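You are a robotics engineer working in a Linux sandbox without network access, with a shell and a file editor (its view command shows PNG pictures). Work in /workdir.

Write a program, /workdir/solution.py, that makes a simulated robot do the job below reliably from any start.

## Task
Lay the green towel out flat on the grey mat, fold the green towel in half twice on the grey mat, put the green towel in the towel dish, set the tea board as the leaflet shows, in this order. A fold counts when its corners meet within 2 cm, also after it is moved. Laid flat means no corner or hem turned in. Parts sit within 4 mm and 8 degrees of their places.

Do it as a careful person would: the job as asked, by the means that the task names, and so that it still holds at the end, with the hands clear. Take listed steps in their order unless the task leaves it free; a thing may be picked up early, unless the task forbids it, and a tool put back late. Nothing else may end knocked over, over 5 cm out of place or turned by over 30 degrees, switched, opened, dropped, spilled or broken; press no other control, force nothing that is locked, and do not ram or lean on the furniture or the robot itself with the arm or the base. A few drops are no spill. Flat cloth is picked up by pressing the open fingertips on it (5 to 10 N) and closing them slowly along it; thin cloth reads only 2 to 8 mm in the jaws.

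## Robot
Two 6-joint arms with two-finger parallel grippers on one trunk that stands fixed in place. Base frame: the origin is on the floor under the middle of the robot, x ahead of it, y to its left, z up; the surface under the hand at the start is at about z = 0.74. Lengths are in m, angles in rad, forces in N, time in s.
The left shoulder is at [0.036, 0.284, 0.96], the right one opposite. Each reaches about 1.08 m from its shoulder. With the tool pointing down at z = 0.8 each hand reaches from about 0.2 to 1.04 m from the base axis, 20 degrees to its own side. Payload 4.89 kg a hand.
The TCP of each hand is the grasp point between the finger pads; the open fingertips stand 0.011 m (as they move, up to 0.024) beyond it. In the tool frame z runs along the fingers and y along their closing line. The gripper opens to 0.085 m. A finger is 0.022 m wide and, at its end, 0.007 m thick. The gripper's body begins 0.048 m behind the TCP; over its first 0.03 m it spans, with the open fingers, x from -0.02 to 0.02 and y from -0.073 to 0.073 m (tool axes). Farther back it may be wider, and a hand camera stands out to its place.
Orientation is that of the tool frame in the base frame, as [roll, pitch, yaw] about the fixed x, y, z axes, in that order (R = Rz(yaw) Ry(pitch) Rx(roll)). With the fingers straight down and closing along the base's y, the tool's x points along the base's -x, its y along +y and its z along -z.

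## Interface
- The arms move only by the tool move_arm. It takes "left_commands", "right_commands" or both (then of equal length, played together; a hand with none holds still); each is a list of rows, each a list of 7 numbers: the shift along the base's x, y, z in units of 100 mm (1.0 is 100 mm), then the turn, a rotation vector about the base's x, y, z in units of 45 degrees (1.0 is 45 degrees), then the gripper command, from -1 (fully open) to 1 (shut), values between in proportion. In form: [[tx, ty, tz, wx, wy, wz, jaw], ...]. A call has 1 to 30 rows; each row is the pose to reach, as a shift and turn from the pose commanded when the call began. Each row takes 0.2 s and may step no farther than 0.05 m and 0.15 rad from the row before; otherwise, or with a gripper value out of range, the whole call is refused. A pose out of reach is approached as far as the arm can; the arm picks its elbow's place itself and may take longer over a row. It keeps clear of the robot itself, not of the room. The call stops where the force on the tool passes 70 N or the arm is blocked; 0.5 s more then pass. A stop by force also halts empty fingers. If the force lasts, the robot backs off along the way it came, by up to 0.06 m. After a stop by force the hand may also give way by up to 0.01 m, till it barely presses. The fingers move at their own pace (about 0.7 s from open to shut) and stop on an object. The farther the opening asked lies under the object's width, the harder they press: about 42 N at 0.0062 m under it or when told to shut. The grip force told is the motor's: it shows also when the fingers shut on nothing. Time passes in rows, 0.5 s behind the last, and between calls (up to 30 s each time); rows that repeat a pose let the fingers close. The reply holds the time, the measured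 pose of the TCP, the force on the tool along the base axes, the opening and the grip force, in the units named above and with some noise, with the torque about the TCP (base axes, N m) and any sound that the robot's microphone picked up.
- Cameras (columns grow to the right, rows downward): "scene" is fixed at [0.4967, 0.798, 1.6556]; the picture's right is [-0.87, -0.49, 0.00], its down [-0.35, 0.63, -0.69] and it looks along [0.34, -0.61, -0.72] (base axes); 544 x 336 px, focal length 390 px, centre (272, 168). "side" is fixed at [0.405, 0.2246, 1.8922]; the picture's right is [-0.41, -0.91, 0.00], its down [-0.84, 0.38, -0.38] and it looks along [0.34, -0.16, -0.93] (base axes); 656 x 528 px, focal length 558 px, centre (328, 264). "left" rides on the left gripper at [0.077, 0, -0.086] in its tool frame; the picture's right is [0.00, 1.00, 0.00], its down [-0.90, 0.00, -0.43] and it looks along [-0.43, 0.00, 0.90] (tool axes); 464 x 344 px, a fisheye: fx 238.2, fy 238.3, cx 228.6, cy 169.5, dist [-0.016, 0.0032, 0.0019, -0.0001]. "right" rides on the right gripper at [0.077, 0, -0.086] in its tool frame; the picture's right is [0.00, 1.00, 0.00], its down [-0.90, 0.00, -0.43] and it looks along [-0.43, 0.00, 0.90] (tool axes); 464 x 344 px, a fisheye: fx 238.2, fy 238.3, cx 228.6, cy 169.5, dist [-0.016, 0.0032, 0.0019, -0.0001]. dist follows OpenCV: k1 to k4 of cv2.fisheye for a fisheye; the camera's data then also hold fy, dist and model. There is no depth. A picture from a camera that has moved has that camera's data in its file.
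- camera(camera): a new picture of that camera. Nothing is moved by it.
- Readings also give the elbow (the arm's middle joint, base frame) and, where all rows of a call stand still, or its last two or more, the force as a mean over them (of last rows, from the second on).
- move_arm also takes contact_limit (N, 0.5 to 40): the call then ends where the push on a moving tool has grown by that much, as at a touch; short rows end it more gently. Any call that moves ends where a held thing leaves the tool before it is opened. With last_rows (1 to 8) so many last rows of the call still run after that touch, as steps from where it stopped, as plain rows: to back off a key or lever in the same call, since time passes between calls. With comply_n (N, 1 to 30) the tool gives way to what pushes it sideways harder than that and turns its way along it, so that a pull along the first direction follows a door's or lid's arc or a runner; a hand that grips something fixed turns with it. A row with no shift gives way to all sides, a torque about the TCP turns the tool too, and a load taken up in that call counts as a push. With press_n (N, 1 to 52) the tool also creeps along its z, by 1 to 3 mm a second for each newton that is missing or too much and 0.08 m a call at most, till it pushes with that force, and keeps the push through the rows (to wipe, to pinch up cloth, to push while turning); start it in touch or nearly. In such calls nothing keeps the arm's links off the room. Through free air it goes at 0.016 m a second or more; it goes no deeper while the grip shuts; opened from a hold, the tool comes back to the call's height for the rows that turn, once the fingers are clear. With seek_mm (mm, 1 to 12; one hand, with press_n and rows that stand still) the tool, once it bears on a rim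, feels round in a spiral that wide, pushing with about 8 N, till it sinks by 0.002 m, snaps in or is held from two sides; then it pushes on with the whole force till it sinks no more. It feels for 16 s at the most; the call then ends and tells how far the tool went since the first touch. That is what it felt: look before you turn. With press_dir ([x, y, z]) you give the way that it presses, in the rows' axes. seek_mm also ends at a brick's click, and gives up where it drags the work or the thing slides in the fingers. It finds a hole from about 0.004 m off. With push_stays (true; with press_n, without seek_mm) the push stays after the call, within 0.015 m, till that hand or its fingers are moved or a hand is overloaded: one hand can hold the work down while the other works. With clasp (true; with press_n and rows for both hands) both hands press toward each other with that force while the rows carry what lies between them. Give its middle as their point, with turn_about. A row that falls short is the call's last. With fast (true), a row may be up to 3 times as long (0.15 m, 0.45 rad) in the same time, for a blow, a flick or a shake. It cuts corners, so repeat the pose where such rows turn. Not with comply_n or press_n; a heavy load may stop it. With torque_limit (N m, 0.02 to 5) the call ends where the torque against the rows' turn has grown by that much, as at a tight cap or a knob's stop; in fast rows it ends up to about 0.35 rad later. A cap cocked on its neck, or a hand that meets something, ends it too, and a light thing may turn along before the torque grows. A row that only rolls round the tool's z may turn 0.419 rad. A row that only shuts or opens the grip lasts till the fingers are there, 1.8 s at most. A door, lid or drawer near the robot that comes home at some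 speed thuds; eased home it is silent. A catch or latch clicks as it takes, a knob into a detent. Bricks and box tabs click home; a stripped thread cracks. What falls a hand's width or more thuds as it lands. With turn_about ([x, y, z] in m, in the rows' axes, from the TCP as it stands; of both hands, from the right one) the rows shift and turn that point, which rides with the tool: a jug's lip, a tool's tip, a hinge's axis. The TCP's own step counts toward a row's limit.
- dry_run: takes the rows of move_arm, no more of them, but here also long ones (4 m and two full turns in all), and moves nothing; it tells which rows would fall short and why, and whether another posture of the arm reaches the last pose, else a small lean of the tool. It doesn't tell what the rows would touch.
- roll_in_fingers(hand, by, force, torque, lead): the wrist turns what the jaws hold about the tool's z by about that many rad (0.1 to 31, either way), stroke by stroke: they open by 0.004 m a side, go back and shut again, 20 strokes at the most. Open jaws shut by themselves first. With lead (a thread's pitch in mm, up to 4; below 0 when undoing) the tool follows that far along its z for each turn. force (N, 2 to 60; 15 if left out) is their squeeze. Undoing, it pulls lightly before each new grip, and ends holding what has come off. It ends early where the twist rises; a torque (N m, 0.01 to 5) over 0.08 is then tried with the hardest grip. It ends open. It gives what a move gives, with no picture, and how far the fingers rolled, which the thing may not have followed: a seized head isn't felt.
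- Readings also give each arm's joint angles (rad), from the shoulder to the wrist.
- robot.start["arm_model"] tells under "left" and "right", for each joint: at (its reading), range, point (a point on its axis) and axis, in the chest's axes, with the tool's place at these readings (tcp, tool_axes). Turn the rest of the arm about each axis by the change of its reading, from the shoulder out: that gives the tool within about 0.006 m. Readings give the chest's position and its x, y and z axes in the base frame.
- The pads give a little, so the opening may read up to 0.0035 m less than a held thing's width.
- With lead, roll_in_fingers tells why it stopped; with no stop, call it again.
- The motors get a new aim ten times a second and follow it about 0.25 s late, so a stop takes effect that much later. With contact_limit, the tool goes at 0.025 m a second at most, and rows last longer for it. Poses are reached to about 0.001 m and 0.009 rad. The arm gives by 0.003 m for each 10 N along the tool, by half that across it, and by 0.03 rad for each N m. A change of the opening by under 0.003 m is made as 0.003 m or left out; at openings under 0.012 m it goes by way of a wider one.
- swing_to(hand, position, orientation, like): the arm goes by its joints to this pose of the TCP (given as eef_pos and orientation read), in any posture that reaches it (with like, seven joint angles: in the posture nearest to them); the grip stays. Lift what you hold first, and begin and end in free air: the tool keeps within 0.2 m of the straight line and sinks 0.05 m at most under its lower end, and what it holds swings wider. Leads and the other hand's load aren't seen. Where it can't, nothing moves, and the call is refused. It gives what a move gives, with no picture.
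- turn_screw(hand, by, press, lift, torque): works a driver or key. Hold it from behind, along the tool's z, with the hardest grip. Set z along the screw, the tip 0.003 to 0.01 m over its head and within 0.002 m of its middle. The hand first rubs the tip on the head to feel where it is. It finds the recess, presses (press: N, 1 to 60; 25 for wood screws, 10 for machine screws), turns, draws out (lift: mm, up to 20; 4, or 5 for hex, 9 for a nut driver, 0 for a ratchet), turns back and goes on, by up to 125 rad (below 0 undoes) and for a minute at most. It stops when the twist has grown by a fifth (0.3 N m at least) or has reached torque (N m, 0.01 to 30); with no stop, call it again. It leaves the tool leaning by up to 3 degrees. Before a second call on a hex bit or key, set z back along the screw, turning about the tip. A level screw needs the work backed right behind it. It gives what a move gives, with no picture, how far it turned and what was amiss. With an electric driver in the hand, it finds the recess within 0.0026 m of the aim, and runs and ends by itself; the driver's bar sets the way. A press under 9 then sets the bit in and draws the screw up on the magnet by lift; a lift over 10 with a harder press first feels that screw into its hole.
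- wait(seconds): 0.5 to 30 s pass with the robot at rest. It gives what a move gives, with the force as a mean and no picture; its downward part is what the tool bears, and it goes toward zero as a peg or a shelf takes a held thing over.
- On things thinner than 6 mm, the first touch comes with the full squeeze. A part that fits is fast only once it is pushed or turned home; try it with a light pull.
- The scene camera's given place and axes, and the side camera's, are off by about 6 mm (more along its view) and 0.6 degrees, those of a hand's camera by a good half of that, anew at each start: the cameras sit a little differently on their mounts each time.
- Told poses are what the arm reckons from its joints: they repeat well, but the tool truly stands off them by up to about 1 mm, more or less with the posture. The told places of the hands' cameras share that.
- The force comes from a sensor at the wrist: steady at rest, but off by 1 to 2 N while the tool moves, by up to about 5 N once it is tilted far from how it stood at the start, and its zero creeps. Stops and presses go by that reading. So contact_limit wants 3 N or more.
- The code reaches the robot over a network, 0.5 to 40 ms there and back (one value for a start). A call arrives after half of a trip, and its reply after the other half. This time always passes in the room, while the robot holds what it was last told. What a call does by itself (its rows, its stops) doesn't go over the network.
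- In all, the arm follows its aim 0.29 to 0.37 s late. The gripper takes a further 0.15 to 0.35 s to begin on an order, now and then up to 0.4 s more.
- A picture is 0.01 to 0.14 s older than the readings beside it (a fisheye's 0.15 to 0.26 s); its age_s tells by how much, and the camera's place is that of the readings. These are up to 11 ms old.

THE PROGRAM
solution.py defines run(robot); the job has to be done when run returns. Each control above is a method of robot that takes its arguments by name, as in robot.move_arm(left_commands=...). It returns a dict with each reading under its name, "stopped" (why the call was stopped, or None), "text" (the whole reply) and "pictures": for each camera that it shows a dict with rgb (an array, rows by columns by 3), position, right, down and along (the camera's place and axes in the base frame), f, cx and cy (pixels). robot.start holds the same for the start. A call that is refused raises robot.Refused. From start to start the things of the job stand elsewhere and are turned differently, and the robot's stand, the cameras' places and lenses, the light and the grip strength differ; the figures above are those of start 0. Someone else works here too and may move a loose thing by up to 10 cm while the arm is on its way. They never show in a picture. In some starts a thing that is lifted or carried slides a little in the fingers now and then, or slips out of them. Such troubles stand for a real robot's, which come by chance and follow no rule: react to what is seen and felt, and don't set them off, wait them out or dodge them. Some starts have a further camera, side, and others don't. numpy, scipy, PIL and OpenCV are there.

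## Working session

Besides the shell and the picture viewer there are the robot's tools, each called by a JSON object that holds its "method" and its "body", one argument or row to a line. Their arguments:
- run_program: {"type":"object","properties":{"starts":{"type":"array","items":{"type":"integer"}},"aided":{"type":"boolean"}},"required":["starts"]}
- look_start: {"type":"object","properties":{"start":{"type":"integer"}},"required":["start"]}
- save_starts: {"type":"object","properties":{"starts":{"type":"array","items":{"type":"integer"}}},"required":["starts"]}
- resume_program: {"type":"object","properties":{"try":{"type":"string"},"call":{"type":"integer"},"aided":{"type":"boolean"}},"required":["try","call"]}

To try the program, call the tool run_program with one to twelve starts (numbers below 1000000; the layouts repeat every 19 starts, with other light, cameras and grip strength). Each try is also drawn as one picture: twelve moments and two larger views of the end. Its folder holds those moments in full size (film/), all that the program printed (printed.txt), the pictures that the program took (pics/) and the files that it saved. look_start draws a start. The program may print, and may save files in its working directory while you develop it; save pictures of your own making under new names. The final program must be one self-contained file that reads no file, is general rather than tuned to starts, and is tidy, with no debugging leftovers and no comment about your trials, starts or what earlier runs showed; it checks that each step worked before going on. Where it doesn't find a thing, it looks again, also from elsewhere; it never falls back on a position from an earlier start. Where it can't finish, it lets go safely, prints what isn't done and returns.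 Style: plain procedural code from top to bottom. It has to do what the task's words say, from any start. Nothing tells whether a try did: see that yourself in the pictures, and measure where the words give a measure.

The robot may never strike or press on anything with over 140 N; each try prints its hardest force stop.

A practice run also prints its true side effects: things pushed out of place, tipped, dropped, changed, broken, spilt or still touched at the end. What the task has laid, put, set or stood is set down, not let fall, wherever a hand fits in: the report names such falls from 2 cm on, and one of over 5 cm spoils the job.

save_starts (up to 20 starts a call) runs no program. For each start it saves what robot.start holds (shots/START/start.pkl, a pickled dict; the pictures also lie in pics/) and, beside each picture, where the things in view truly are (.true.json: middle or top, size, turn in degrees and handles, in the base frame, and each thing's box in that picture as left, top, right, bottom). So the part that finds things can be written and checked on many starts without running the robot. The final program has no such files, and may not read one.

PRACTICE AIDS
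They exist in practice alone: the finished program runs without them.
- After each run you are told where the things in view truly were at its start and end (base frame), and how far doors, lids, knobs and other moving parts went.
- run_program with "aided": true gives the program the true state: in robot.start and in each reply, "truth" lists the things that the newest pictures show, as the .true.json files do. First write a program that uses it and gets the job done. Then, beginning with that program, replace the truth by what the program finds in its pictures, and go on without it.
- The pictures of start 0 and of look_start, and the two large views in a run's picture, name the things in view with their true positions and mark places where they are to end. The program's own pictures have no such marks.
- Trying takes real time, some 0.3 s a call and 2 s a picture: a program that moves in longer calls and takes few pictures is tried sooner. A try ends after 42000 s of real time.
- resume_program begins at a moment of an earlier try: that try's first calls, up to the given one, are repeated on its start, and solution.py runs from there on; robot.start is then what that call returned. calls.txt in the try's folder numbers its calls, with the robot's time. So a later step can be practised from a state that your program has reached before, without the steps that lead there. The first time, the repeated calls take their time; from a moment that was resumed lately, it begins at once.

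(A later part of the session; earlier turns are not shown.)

View /workdir/v/a.png

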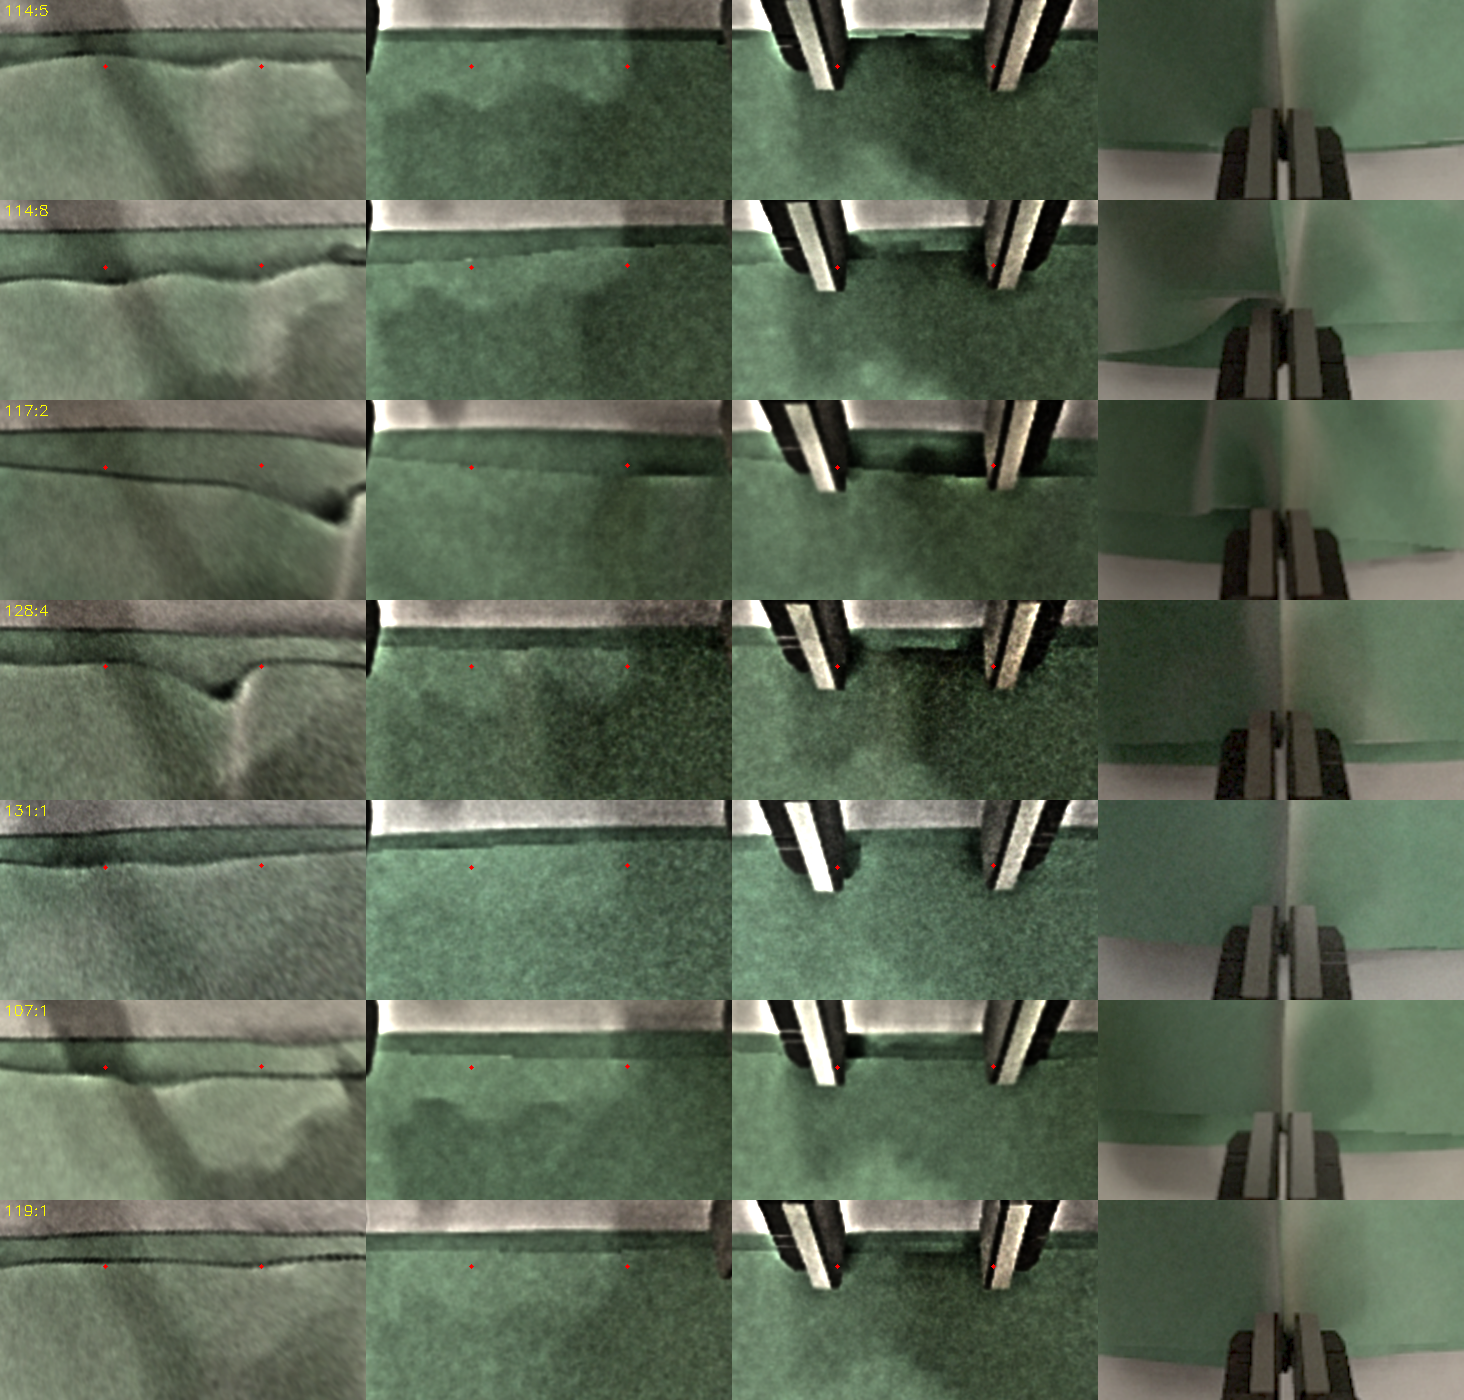

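```bash
cd /workdir && cat all.sh && wc -l dev/lib.py dev/see.py dev/tsee.py dev/fl.py dev/f5.py dev/tea.py dev/main.py dev/dbg.py && cat dev/lib.py
```

```text
#!/bin/bash
cd /workdir; ./mk.sh dev/tsee.py dev/fl.py dev/f5.py dev/tea.py dev/main.py "$@"
  292 dev/lib.py
  282 dev/see.py
   86 dev/tsee.py
  381 dev/fl.py
  169 dev/f5.py
  242 dev/tea.py
   37 dev/main.py
   44 dev/dbg.py
 1533 total
import contextlib
import re

import numpy as np
import cv2
from scipy import ndimage, optimize
from scipy.spatial.transform import Rotation as Rot

HANDS = ("left", "right")
DOWN = np.diag([-1.0, 1.0, -1.0])
UP = np.array([0.0, 0.0, 1.0])
TOP = 0.741
MAT = 0.42
DISH = 0.205
TOWEL = 0.317
BOARD = (0.176, 0.138)
TABLE = 0.74
BOARD_TOP = 0.756
S = {}


class Trouble(Exception):
    """A step did not go as it should."""


def V(*a):
    return np.array(a, float)


def flat(a):
    return V(np.cos(a), np.sin(a), 0)


def lifted(p, z=0.0):
    return V(p[0], p[1], z)


def angle(v):
    return np.arctan2(v[1], v[0])


def wrap(a):
    return (a + np.pi) % (2 * np.pi) - np.pi


def unit(v):
    v = np.asarray(v, float)
    return v / (np.linalg.norm(v) + 1e-12)


def turn(axis, angle):
    return Rot.from_rotvec(unit(axis) * angle).as_matrix()


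def tool(yaw=0.0, lean=0.0, toward=0.0):
    """Fingers down, turned by yaw, then leaned so that they point toward that heading."""
    return turn([np.sin(toward), -np.cos(toward), 0], lean) @ turn([0, 0, 1], yaw) @ DOWN


def begin(robot):
    S.update(robot=robot, now=robot.start, laden=False, handled=False, jaw={}, fix={h: np.zeros(6) for h in HANDS})
    for h in HANDS:
        w = robot.start[h + "_gripper_width"]
        S["jaw"][h] = 0.0 if w < 0.015 else w


def pose(h):
    r = S["now"]
    return np.array(r[h + "_eef_pos"]), Rot.from_euler("xyz", r[h + "_orientation"]).as_matrix()


def note(r):
    S["now"] = r
    return r


def rows_for(h, path):
    p0, R0 = pose(h)
    return [[*((p - p0) / 0.1), *(Rot.from_matrix(R @ R0.T).as_rotvec() / (np.pi / 4)),
             float(np.clip(1 - 2 * w / 0.085, -1, 1))] for p, R, w in path]


def between(h, a, b, t, twist=0.0):
    rv = Rot.from_matrix(b[1] @ a[1].T).as_rotvec()
    return (a[0] + (b[0] - a[0]) * t, Rot.from_rotvec(rv * t).as_matrix() @ a[1] @ turn([0, 0, 1], twist * t),
            a[2] + (b[2] - a[2]) * t)


def unwinding(h, a, b):
    """The whole turn about the tool's z, if any, that keeps the last joint off its stop between two poses."""
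    rolls = [links(h, *between(h, a, b, t)[:2])["roll"] for t in np.linspace(0, 1, 9)]
    return np.unwrap(rolls)[-1] - rolls[-1]


def move(left=None, right=None, step=0.045, spin=0.14, hold=0, **opts):
    """Each hand gets a list of waypoints (p, R, opening); None entries keep the last."""
    goals = {h: g for h, g in (("left", left), ("right", right)) if g is not None}
    goals = {h: (g if isinstance(g, list) else [g]) for h, g in goals.items()}
    last = {h: (*pose(h), S["jaw"][h]) for h in goals}
    paths = {h: [] for h in goals}
    for k in range(max(map(len, goals.values()))):
        nxt, twist, n = {}, {}, 1
        for h, g in goals.items():
            w = tuple(g[min(k, len(g) - 1)]) + (None,) * 3
            nxt[h] = tuple(last[h][i] if w[i] is None else w[i] for i in range(3))
            twist[h] = unwinding(h, last[h], nxt[h])
            turned = between(h, last[h], nxt[h], 0.01, twist[h])[1] @ last[h][1].T
            n = max(n, np.linalg.norm(nxt[h][0] - last[h][0]) / step, 100 * Rot.from_matrix(turned).magnitude() / spin)
        n = int(np.ceil(n))
        for h in goals:
            paths[h] += [between(h, last[h], nxt[h], t, twist[h]) for t in np.arange(1, n + 1) / n]
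        last = nxt
    for h in goals:
        paths[h] += [paths[h][-1]] * hold
    for h in goals:
        for p, R, _ in paths[h]:
            if not feasible(h, p, R, -0.003):
                log("INFEASIBLE", h, p.round(3), {k: np.round(v, 3).tolist() for k, v in links(h, p, R).items() if k not in ("elbow", "across")})
                raise Trouble("a place is out of the " + h + " arm's reach")
    for first in range(0, len(paths[h]), 30):
        rows = {h: paths[h][first:first + 30] for h in goals}
        try:
            r = note(S["robot"].move_arm(**{h + "_commands": rows_for(h, rows[h]) for h in goals}, **opts))
        except S["robot"].Refused as refusal:
            raise Trouble(str(refusal))
        why = r["stopped"] or ""
        row = re.search(r"row (\d+)", why)
        last = (int(row[1]) if row else len(rows[h])) - 1
        S["jaw"].update({h: rows[h][last][2] for h in goals})
        if S["laden"] and not squeezes("right"):
            say("LOST")
            raise Trouble("a thing slipped out of the fingers")
        if "left the tool" in why:
            say("flicker")
            return move(**{h: paths[h][first + last:] for h in goals}, step=step, spin=spin, **opts)
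        if why and "contact_limit" in opts:
            break
        if why or "out of reach" in r["text"]:
            say("STOPPED")
            raise Trouble(why or "an arm fell short")
    return r


def go(h, *way, **opts):
    return move(**{h: list(way)}, **opts)


def shot(h, name=""):
    return corrected(S["robot"].camera(camera=h)["pictures"][h], S["fix"][h])


def axes(pic):
    return np.array([pic["right"], pic["down"], pic["along"]], float)


def project(pic, P):
    q = (np.asarray(P, float) - pic["position"]) @ axes(pic).T
    if "dist" not in pic:
        return q[..., :2] / np.maximum(q[..., 2:], 1e-6) * pic["f"] + [pic["cx"], pic["cy"]]
    r = np.hypot(q[..., 0], q[..., 1]) + 1e-12
    t = np.arctan2(r, q[..., 2])
    d = t * (1 + sum(k * t ** (2 * i + 2) for i, k in enumerate(pic["dist"]))) / r
    return q[..., :2] * d[..., None] * [pic["f"], pic["fy"]] + [pic["cx"], pic["cy"]]


def rays(pic, uv):
    m = (np.asarray(uv, float) - [pic["cx"], pic["cy"]]) / [pic["f"], pic.get("fy", pic["f"])]
    if "dist" not in pic:
        q = np.concatenate([m, np.ones_like(m[..., :1])], -1)
    else:
        d = np.linalg.norm(m, axis=-1, keepdims=True) + 1e-12
        t = d
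        for _ in range(5):
            t = d / (1 + sum(k * t ** (2 * i + 2) for i, k in enumerate(pic["dist"])))
        q = np.concatenate([m / d * np.sin(t), np.cos(t)], -1)
    q = q @ axes(pic)
    return q / np.linalg.norm(q, axis=-1, keepdims=True)


def on_plane(pic, uv, z):
    d = rays(pic, uv)
    return pic["position"] + d * ((z - pic["position"][2]) / d[..., 2:])


def links(h, p, R):
    """Elbow, forearm end and wrist centre for a tool pose, the reach to spare and the last joint's turn."""
    model = S["robot"].start["arm_model"][h]
    base = np.array(model["point"][0]) + S["robot"].start["chest position"]
    side = 1.0 if h == "right" else -1.0
    wrist = p - 0.242 * R[:, 2]
    d = wrist - base
    a = np.arctan2(d[1], d[0]) - side * np.arcsin(min(1.0, 0.134 / np.hypot(d[0], d[1])))
    out, across = np.array([np.cos(a), np.sin(a), 0]), np.array([-np.sin(a), np.cos(a), 0])
    u = unit(np.cross(R[:, 2], across))
    end = wrist - 0.1 * u - side * 0.134 * across
    r, z = (end - base) @ out, (end - base)[2]
    far = np.hypot(r, z)
    rise = np.arctan2(z, r) + np.arccos(np.clip((far ** 2 + 0.425 ** 2 - 0.392 ** 2) / (0.85 * far), -1, 1))
    elbow = base + 0.425 * (np.cos(rise) * out + [0, 0, np.sin(rise)])
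    bend = np.arctan2(u[2], u @ out) - np.arctan2((end - elbow)[2], (end - elbow) @ out)
    return dict(elbow=elbow, end=end, wrist=wrist, across=side * across, spare=0.817 - far, bend=bend,
                roll=np.arctan2(-R[:, 1] @ u, -R[:, 0] @ u), skew=abs(R[:, 2] @ across))


def feasible(h, p, R, spare=0.015):
    k = links(h, p, R)
    clear = all(k[j][2] > 0.872 - max(0, 0.565 - k[j][0]) for j in ("end", "wrist"))
    return clear and k["spare"] > spare and k["skew"] < 0.93 and abs(k["roll"]) < 3.03 and k["bend"] < 3.12 - 3 * spare


def width(h):
    return S["now"][h + "_gripper_width"]


def squeezes(h):
    return S["now"][h + "_finger_force"] > 4


def heading(h, p):
    """The direction in which the arm stretches to reach p."""
    base = np.array(S["robot"].start["arm_model"][h]["point"][0]) + S["robot"].start["chest position"]
    d = (p - base)[:2]
    return angle(d) + (1 if h == "left" else -1) * np.arcsin(0.134 / np.linalg.norm(d))


def point(head, lean, roll=0.0):
    """Fingers leaned from straight down toward a heading, then rolled about their own line."""
    return tool(head, lean, head) @ turn(UP, roll)


def upright(h, p, yaw, level=0.62, spare=0.016, least=0.0):
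    """Fingers down and turned by yaw; leaned only as far as the reach needs, up to level about their closing line."""
    out = flat(heading(h, p))
    side = flat(yaw) * (1 if flat(yaw) @ out > 0 else -1)
    for k in np.arange(least, 1.2, 0.02):
        R = turn(np.cross(out, UP), max(0, k - level)) @ tool(yaw, min(k, level), angle(side))
        if links(h, over(p, R, 0.0), R)["spare"] > spare:
            break
    return R


def tip_length(opening):
    """How far the fingertips stand beyond the TCP."""
    return 0.024 - 0.05715 * (1 - np.sqrt(1 - ((opening / 2 - 0.0054) / 0.05715) ** 2))


def fingertips(h):
    p, R = pose(h)
    return p + R[:, 2] * tip_length(min(width(h), 0.085))


def over(p, R, opening):
    """The TCP's place at which the lowest point between the fingertips is at p."""
    return p - R[:, 2] * tip_length(opening) - R[:, 0] * 0.011 * np.clip(-R[2, 0] * 10, -1, 1)


def resting(p, R, opening=0.0):
    """The waypoint that brings the lower fingertip to p's height."""
    return over(p + UP * abs(R[2, 1]) * (opening / 2 + 0.007), R, opening), R, opening


def tips(h, p, yaw, opening=0.0, **leaning):
    """The waypoint that brings the fingertips to p, as upright as the reach allows."""
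    return resting(p, upright(h, p, yaw, **leaning), opening)


def drawn_in(h, p, spare=0.005):
    """The waypoint at p with the tool's present axes, drawn in as far as the reach needs."""
    while links(h, p, pose(h)[1])["spare"] < spare:
        p = p - 0.004 * flat(heading(h, p))
    return (p,)


def at_height(h, z, spare=0.005):
    return drawn_in(h, lifted(pose(h)[0], z), spare)


def aside(h):
    """The waypoint that takes a hand outward, away from the other one."""
    p, R = pose(h)
    ways = [drawn_in(h, p + [0, shift if h == "left" else -shift, 0.02]) for shift in (0.1, 0.06, 0.03)]
    return next((way for way in ways if feasible(h, way[0], R, 0)), (p,))


def above(h, z):
    return at_height(h, max(pose(h)[0][2], z))


def wrench(h):
    """The force on the tool, and the torque about the middle between the fingertips."""
    force, torque = (V(*S["now"][h + key]) for key in ("_wrist_force", "_torque"))
    return force, torque - np.cross(fingertips(h) - pose(h)[0], force)
```

```bash
cd /workdir && cat dev/f5.py dev/main.py dev/dbg.py
```

```text
def folded(rim, size, slack, bluntness):
    """The corners of the towel's outline, which has that size and sharp corners if its layers lie on each other."""
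    if rim is None:
        raise Trouble("the towel is not where it was laid")
    corners, sides, blunt = measure(rim)
    log("FOLDED", sides.round(3), "blunt %.3f" % blunt, corners.mean(0).round(3))
    if abs(sides - size).sum() > slack or blunt > bluntness:
        raise Trouble("the corners of the folded towel do not meet")
    return corners


def fold_one(corners):
    """Both hands lift the towel by its middle line and lay it down doubled, with the crease toward the robot."""
    ends = {"right": (corners[0] + corners[1]) / 2, "left": (corners[2] + corners[3]) / 2}
    across, least = unit(ends["left"] - ends["right"]), {"left": 0.0, "right": 0.55}
    ends = {h: ends[h] + 0.016 * k * across for h, k in zip(HANDS, (-1, 1))}
    for attempt in range(3):
        pinch({h: grip(h, ends[h], np.cross(across, UP), angle(-across), least[h], 0.012) for h in HANDS if not holds(h)}, 0.04, 7 + attempt, 0.012)
        if all(map(holds, HANDS)):
            break
    else:
        raise Trouble("the towel's middle line could not be pinched")
    half = np.linalg.norm(ends["left"] - ends["right"]) / 2

    def both(way, opening=0.0):
        return {h: [tips(h, V(S["mat"][0] + x, S["lane"] + k * half, TOP + z), -np.pi / 2, opening, least=least[h]) for x, z in way]
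                for h, k in zip(HANDS, (1, -1))}

    move(**both([(-0.038, 0.12), (0.0, 0.175), (0.035, 0.17)]), step=0.03, hold=4)
    snap("left", "hung")
    move(**both([(0.035, 0.152), (0.015, 0.138), (-0.06, 0.13), (-0.115, 0.075), (-0.16, 0.025), (-0.178, 0.008)]), step=0.025, hold=1)
    snap("left", "placed")
    move(**both([(-0.178, 0.009)], 0.02), hold=3)
    move(**both([(-0.19, 0.012)], 0.04), hold=2)
    snap("left", "opened")
    withdraw()


def bare_margin(corners):
    """The upper layer is drawn toward the crease until a strip of the lower one is bare. Gives the middle of the lower hem."""
    across = unit(corners[3] + corners[2] - corners[1] - corners[0])
    ahead = np.cross(across, UP)
    hem, crease = (corners[1] + corners[2]) / 2, (corners[0] + corners[3]) / 2
    for attempt in range(4):
        view = turn(UP, angle(ahead) + 0.6) @ tool(np.pi, 0.45, np.pi)
        go("left", above("left", 0.84), (lifted(hem, TOP + 0.08) - 0.02 * ahead, view, 0.085), (lifted(hem, TOP + 0.04) - 0.02 * ahead,), hold=2)
        end, bare = hem_lines(shot("left", "margin"), hem, ahead)
        hem = hem + end * ahead
        if bare > 0.016:
            break
        if bare > 0.008 - 0.0002 * attempt:
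            return hem
        go("left", above("left", 0.84))
        tug(crease + 0.028 * ahead, min(bare - 0.0115, -0.0055) * ahead, force=7 + attempt, opening=0.07)
    raise Trouble("the lower layer's hem could not be bared")


def fold_two(corners, hem):
    """The hands pinch the middle of the crease and of the lower hem, and turn the hanging towel by a quarter.

    They draw it over the table's edge, which combs its layers together, back onto the mat.
    """
    across = unit(corners[3] + corners[2] - corners[1] - corners[0])
    ahead = np.cross(across, UP)
    R = tool(angle(ahead), -0.5, angle(ahead))
    go("left", resting(lifted(hem, TOP + 0.14) + 0.02 * ahead, tool(angle(ahead), -0.25, angle(ahead)), 0.085), resting(lifted(hem, TOP + 0.03), R, 0.085), hold=2)
    ends = {"left": hem + (hem_lines(shot("left", "hem"), hem, ahead)[0] - 0.0015) * ahead, "right": (corners[0] + corners[3]) / 2 + 0.011 * ahead}
    go("left", (lifted(hem, TOP + 0.14) + 0.02 * ahead + 0.03 * across, tool(angle(ahead), -0.25, angle(ahead)), 0.04))
    go("right", resting(lifted(ends["right"], TOP + 0.075) - 0.03 * ahead - 0.1 * across, grip("right", ends["right"], across, angle(ahead), spare=0.014)[2], 0.04))
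    stand({"right": grip("right", ends["right"], across, angle(ahead), spare=0.014)}, 0.04, height=0.05)
    for hands in (HANDS, ["left"], ["left"], ["left"]):
        stand({"left": (ends["left"], across, R)}, 0.04)
        move(**{h: (None,) for h in hands}, hold=2, **pressing(7))
        snap("left", "stood")
        gather(hands, 0.04, lift=0.006)
        if holds("left"):
            break
        ends["left"] = ends["left"] - 0.0015 * ahead
    move(**{h: above(h, pose(h)[0][2] + 0.024) for h in HANDS})
    snap("left", "lifted")
    if not all(map(holds, HANDS)):
        raise Trouble("the folded towel's middle line could not be pinched")
    half, middle = np.linalg.norm(ends["left"] - ends["right"]) / 2 - 0.001, (ends["left"] + ends["right"]) / 2

    def both(way, opening=0.0):
        return {"left": [resting(lifted(p, TOP + z) + half * flat(yaw), tool(yaw, -0.5, yaw), opening) for p, z, yaw in way],
                "right": [tips("right", lifted(p, TOP + z) - half * flat(yaw), yaw, opening) for p, z, yaw in way]}

    def at(*way):
        return [(V(S["mat"][0] + x, S["edge"] + 0.012 + half, 0), z, np.pi / 2) for x, z in way]

    goal = at((-0.13, 0))[0][0]
    move(**both([(middle + (goal - middle) * shift, z, angle(ahead) * (1 - t) + np.pi / 2 * t) for shift, z, t in
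                 ((0.15, 0.07, 0), (0.8, 0.12, 0.15), (1, 0.17, 0.4), (1, 0.175, 0.7), (1, 0.175, 1))]), step=0.03, spin=0.1)
    if not all(map(holds, HANDS)):
        raise Trouble("the towel slipped out of the fingers")
    move(**both(at((-0.29, 0.17), (-0.3, 0.1))), step=0.04, hold=2)
    snap("left", "hung")
    move(**both(at((-0.19, 0.095), (-0.115, 0.055), (-0.065, 0.018), (-0.05, 0.008))), step=0.025, hold=1)
    snap("left", "placed")
    move(**both(at((-0.04, 0.01)), 0.024), hold=4)
    withdraw()


def locate_dish():
    """The dish's middle and its axes, as the left hand sees them."""
    for x, y, z in ((0, -0.3, 0.28), (-0.05, -0.25, 0.35), (-0.05, -0.1, 0.4)):
        go("left", (on_mat(x, y, z), tool(0, 0.3, -0.2), 0.085), hold=2)
        found = find_dish(shot("left", "dishlook"), on_mat(x + 0.05, y))
        if found:
            S["dish"] = found[0], turn(UP, found[1])
            return
    raise Trouble("the towel dish was not found")


def carry(corners):
    """The left hand gathers the closed corner of the folded towel and draws it over the rim into the dish, all layers trailing."""
    inward = unit(corners[3] - corners[1])
    start = corners[1] + 0.016 * inward
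    pinch({"left": grip("left", start, np.cross(UP, inward), angle(inward))}, 0.072, lift=0.004)
    snap("left", "lifted")
    if not holds("left"):
        raise Trouble("the folded towel could not be pinched")
    dish, frame = S["dish"]
    goal, yaw = dish + frame @ [0.068, -0.068, 0], angle(frame @ [-1, 1, 0])
    way = [tips("left", lifted(start + (goal - start) * t, TOP + z), yaw, level=0.75, spare=0.008) for t, z in ((0.04, 0.03), (0.12, 0.05), (0.45, 0.055), (0.8, 0.04), (0.92, 0.025), (1, 0.009))]
    for w in way[:3], way[3:]:
        go("left", *w, step=0.012, hold=1)
        snap("left", "carried")
    go("left", (None, None, 0.035), hold=4)
    withdraw(["left"])
    go("left", (lifted(dish, 0.94) + [-0.04, 0.04, 0], tool(0, 0.35, -0.3), 0.085), hold=2)
    corners = folded(outline(shot("left", "dish"), dish, TOP + 0.008, 0.2), TOWEL / 2, 0.021, 0.02)
    if abs((corners - dish) @ frame).max() > DISH / 2 + 0.005:
        raise Trouble("the towel does not lie inside the dish")
    check_corners(corners, TOP + 0.007, "cornerdish")


def check_corners(corners, z, name):
    """A close look at the folded towel's loose corner shows whether its layers meet."""
    out = unit(corners[3] - corners[1])
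    go("left", above("left", 0.86))
    for lean, back in ((0.35, 0.045), (0.25, 0.065)):
        place, R = corners[3] - back * out, turn(UP, angle(out)) @ tool(np.pi, lean, np.pi)
        go("left", (lifted(place, TOP + 0.1), R, 0.0), (lifted(place, TOP + 0.055),), hold=4)
        p = shot("left", name); log("   probe", name, corners.round(4).tolist())
        go("left", (None, None, 0.085), hold=4)
        p = shot("left", name); log("   probe", name, corners.round(4).tolist())
    apart = splay(p, corners, z)
    log("SPLAY %.4f" % apart)
    if apart > 0.0185:
        raise Trouble("the loose corners of the folded towel do not meet")


def put_towel_away():
    """Lays the towel out, folds it twice and puts it in the dish."""
    pick_up()
    take_diagonal()
    lay_triangle()
    take_apex()
    lay_sheet()
    fold_one(walk_on())
    hem = bare_margin(folded(survey("one"), (TOWEL / 2, TOWEL), 0.013, 0.012))
    fold_two(box(survey("staggered")), hem)
    locate_dish()
    corners = folded(survey("two"), TOWEL / 2, 0.017, 0.02)
    check_corners(corners, TOP + 0.002, "cornermat")
    go("left", above("left", 0.86))
    carry(corners)


def persist(job, recover, tries, *args):
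    """Does a job; whenever it goes wrong, the hands are made free and it is done over."""
    for attempt in range(1, tries + 1):
        try:
            return job(*args)
        except Trouble as trouble:
            log("TROUBLE", trouble); say("trouble")
            print(f"{job.__name__}, attempt {attempt}: {trouble}")
            if recover:
                persist(recover, None, 3)
    raise Trouble(f"{job.__name__} failed {tries} times")


def release():
    """Both grippers open where they are."""
    S["laden"] = False
    move(**{h: (None, None, min(0.085, width(h) + 0.02)) for h in HANDS}, hold=3)


def run(robot):
    begin(robot)
    undone = ["laying out, folding and putting away the towel", "setting the tea board"]
    try:
        persist(locate_mat, None, 3)
        persist(put_towel_away, put_down, 8)
        undone.pop(0)
        set_board()
        undone.pop(0)
    except Trouble as trouble:
        log("GAVE UP", trouble)
        print("Stopped:", trouble)
        with contextlib.suppress(Trouble):
            release()
    snap("right", "end"); say("end")
    print("Not done: " + "; ".join(undone) if undone else "The towel lies folded in its dish and the tea board is set.")

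import pickle as _pk, time as _time
_N = [0]
_T0 = _time.time()
def log(*a):
    with open("log.txt", "a") as f: print(*a, file=f)

def truth(name, r=None):
    r = r or S["now"]
    return [x for x in (r.get("truth") or []) if x["name"] == name]

def shot(cam, name=""):
    r = S["robot"].camera(camera=cam)
    if cam not in r["pictures"]: return
    raw = r["pictures"][cam]
    p = corrected(raw, S["fix"].get(cam, np.zeros(6))); p["truth"] = r.get("truth"); p["tcp"] = {h: pose(h) for h in HANDS}; p["fix"] = S["fix"].get(cam); p["mat"] = S.get("mat")
    _N[0] += 1
    _pk.dump(p, open(f"k{_N[0]:03d}_{cam}_{name}.pkl", "wb"))
    t = truth("green towel", r)
    if t:
        o = S["own"] = np.array(t[0]["own_corners"])
        log("   towel", name, "open", t[0].get("lies_open"), "own", t[0].get("own_corners"), "top", t[0].get("top_z"), "spread %.3f" % np.linalg.norm(o[:, None] - o, axis=-1).max(), "k%d" % _N[0])
    return p
snap = shot

def say(tag, r=None):
    r = r or S["now"]
    extra = [l for l in r["text"].split("\n") if not l.startswith(("left_", "right_", "time_s", "chest", "stopped")) and "joints allow" not in l]
    log(tag, "t=%.1f" % r["time_s"], "wall=%.0f" % (_time.time() - _T0), (r["stopped"] or "")[:60], *[f"| {h[0]} {r[h+'_eef_pos']} F{r[h+'_wrist_force']} w={r[h+'_gripper_width']}" for h in HANDS], *extra)

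def which():
    sig = {0:0.5228,1:0.5703,2:0.6114,3:0.6881,4:0.6177,5:0.5573,6:0.5538,7:0.6676,8:0.5516,9:0.6831,10:0.5944,11:0.6646,12:0.6473,13:0.6341,14:0.5341,15:0.5735,16:0.5489,17:0.6543,18:0.5749}
    return min(sig, key=lambda k: abs(sig[k] - S["robot"].start["left_eef_pos"][0]))

def compare(pic, kind, place, spout=None):
    name = {'teapot': 'clay teapot', 'strainer': 'tea strainer', 'lid': 'teapot lid', 'cup': 'tasting cup'}.get(kind, 'tea board')
    ts = [t for t in (pic.get("truth") or []) if t["name"] == name]
    if place is None or not ts: return log("   true", kind, place, "-")
    if name == 'tea board':
        t = ts[0]; a = np.radians(t["yaw"])
        ts = [dict(t, centre=V(*t["centre"]) + u * flat(a) + v * flat(a + np.pi / 2)) for u, v in ((0, .0355), (-.061, -.041), (0, -.041), (.061, -.041))]
    t = min(ts, key=lambda t: np.linalg.norm((V(*t["centre"]) - place)[:2]))
    log("   true", kind, "error", ((place - t["centre"])[:2] * 1000).round(1), "foot", t["foot_top_z"][0], "tilt", t["tilt"], "yaw", t["yaw"],
        "spout error %.1f" % np.degrees(wrap(spout - np.radians(t["yaw"] + 180))) if kind == "teapot" and spout is not None else "")
```

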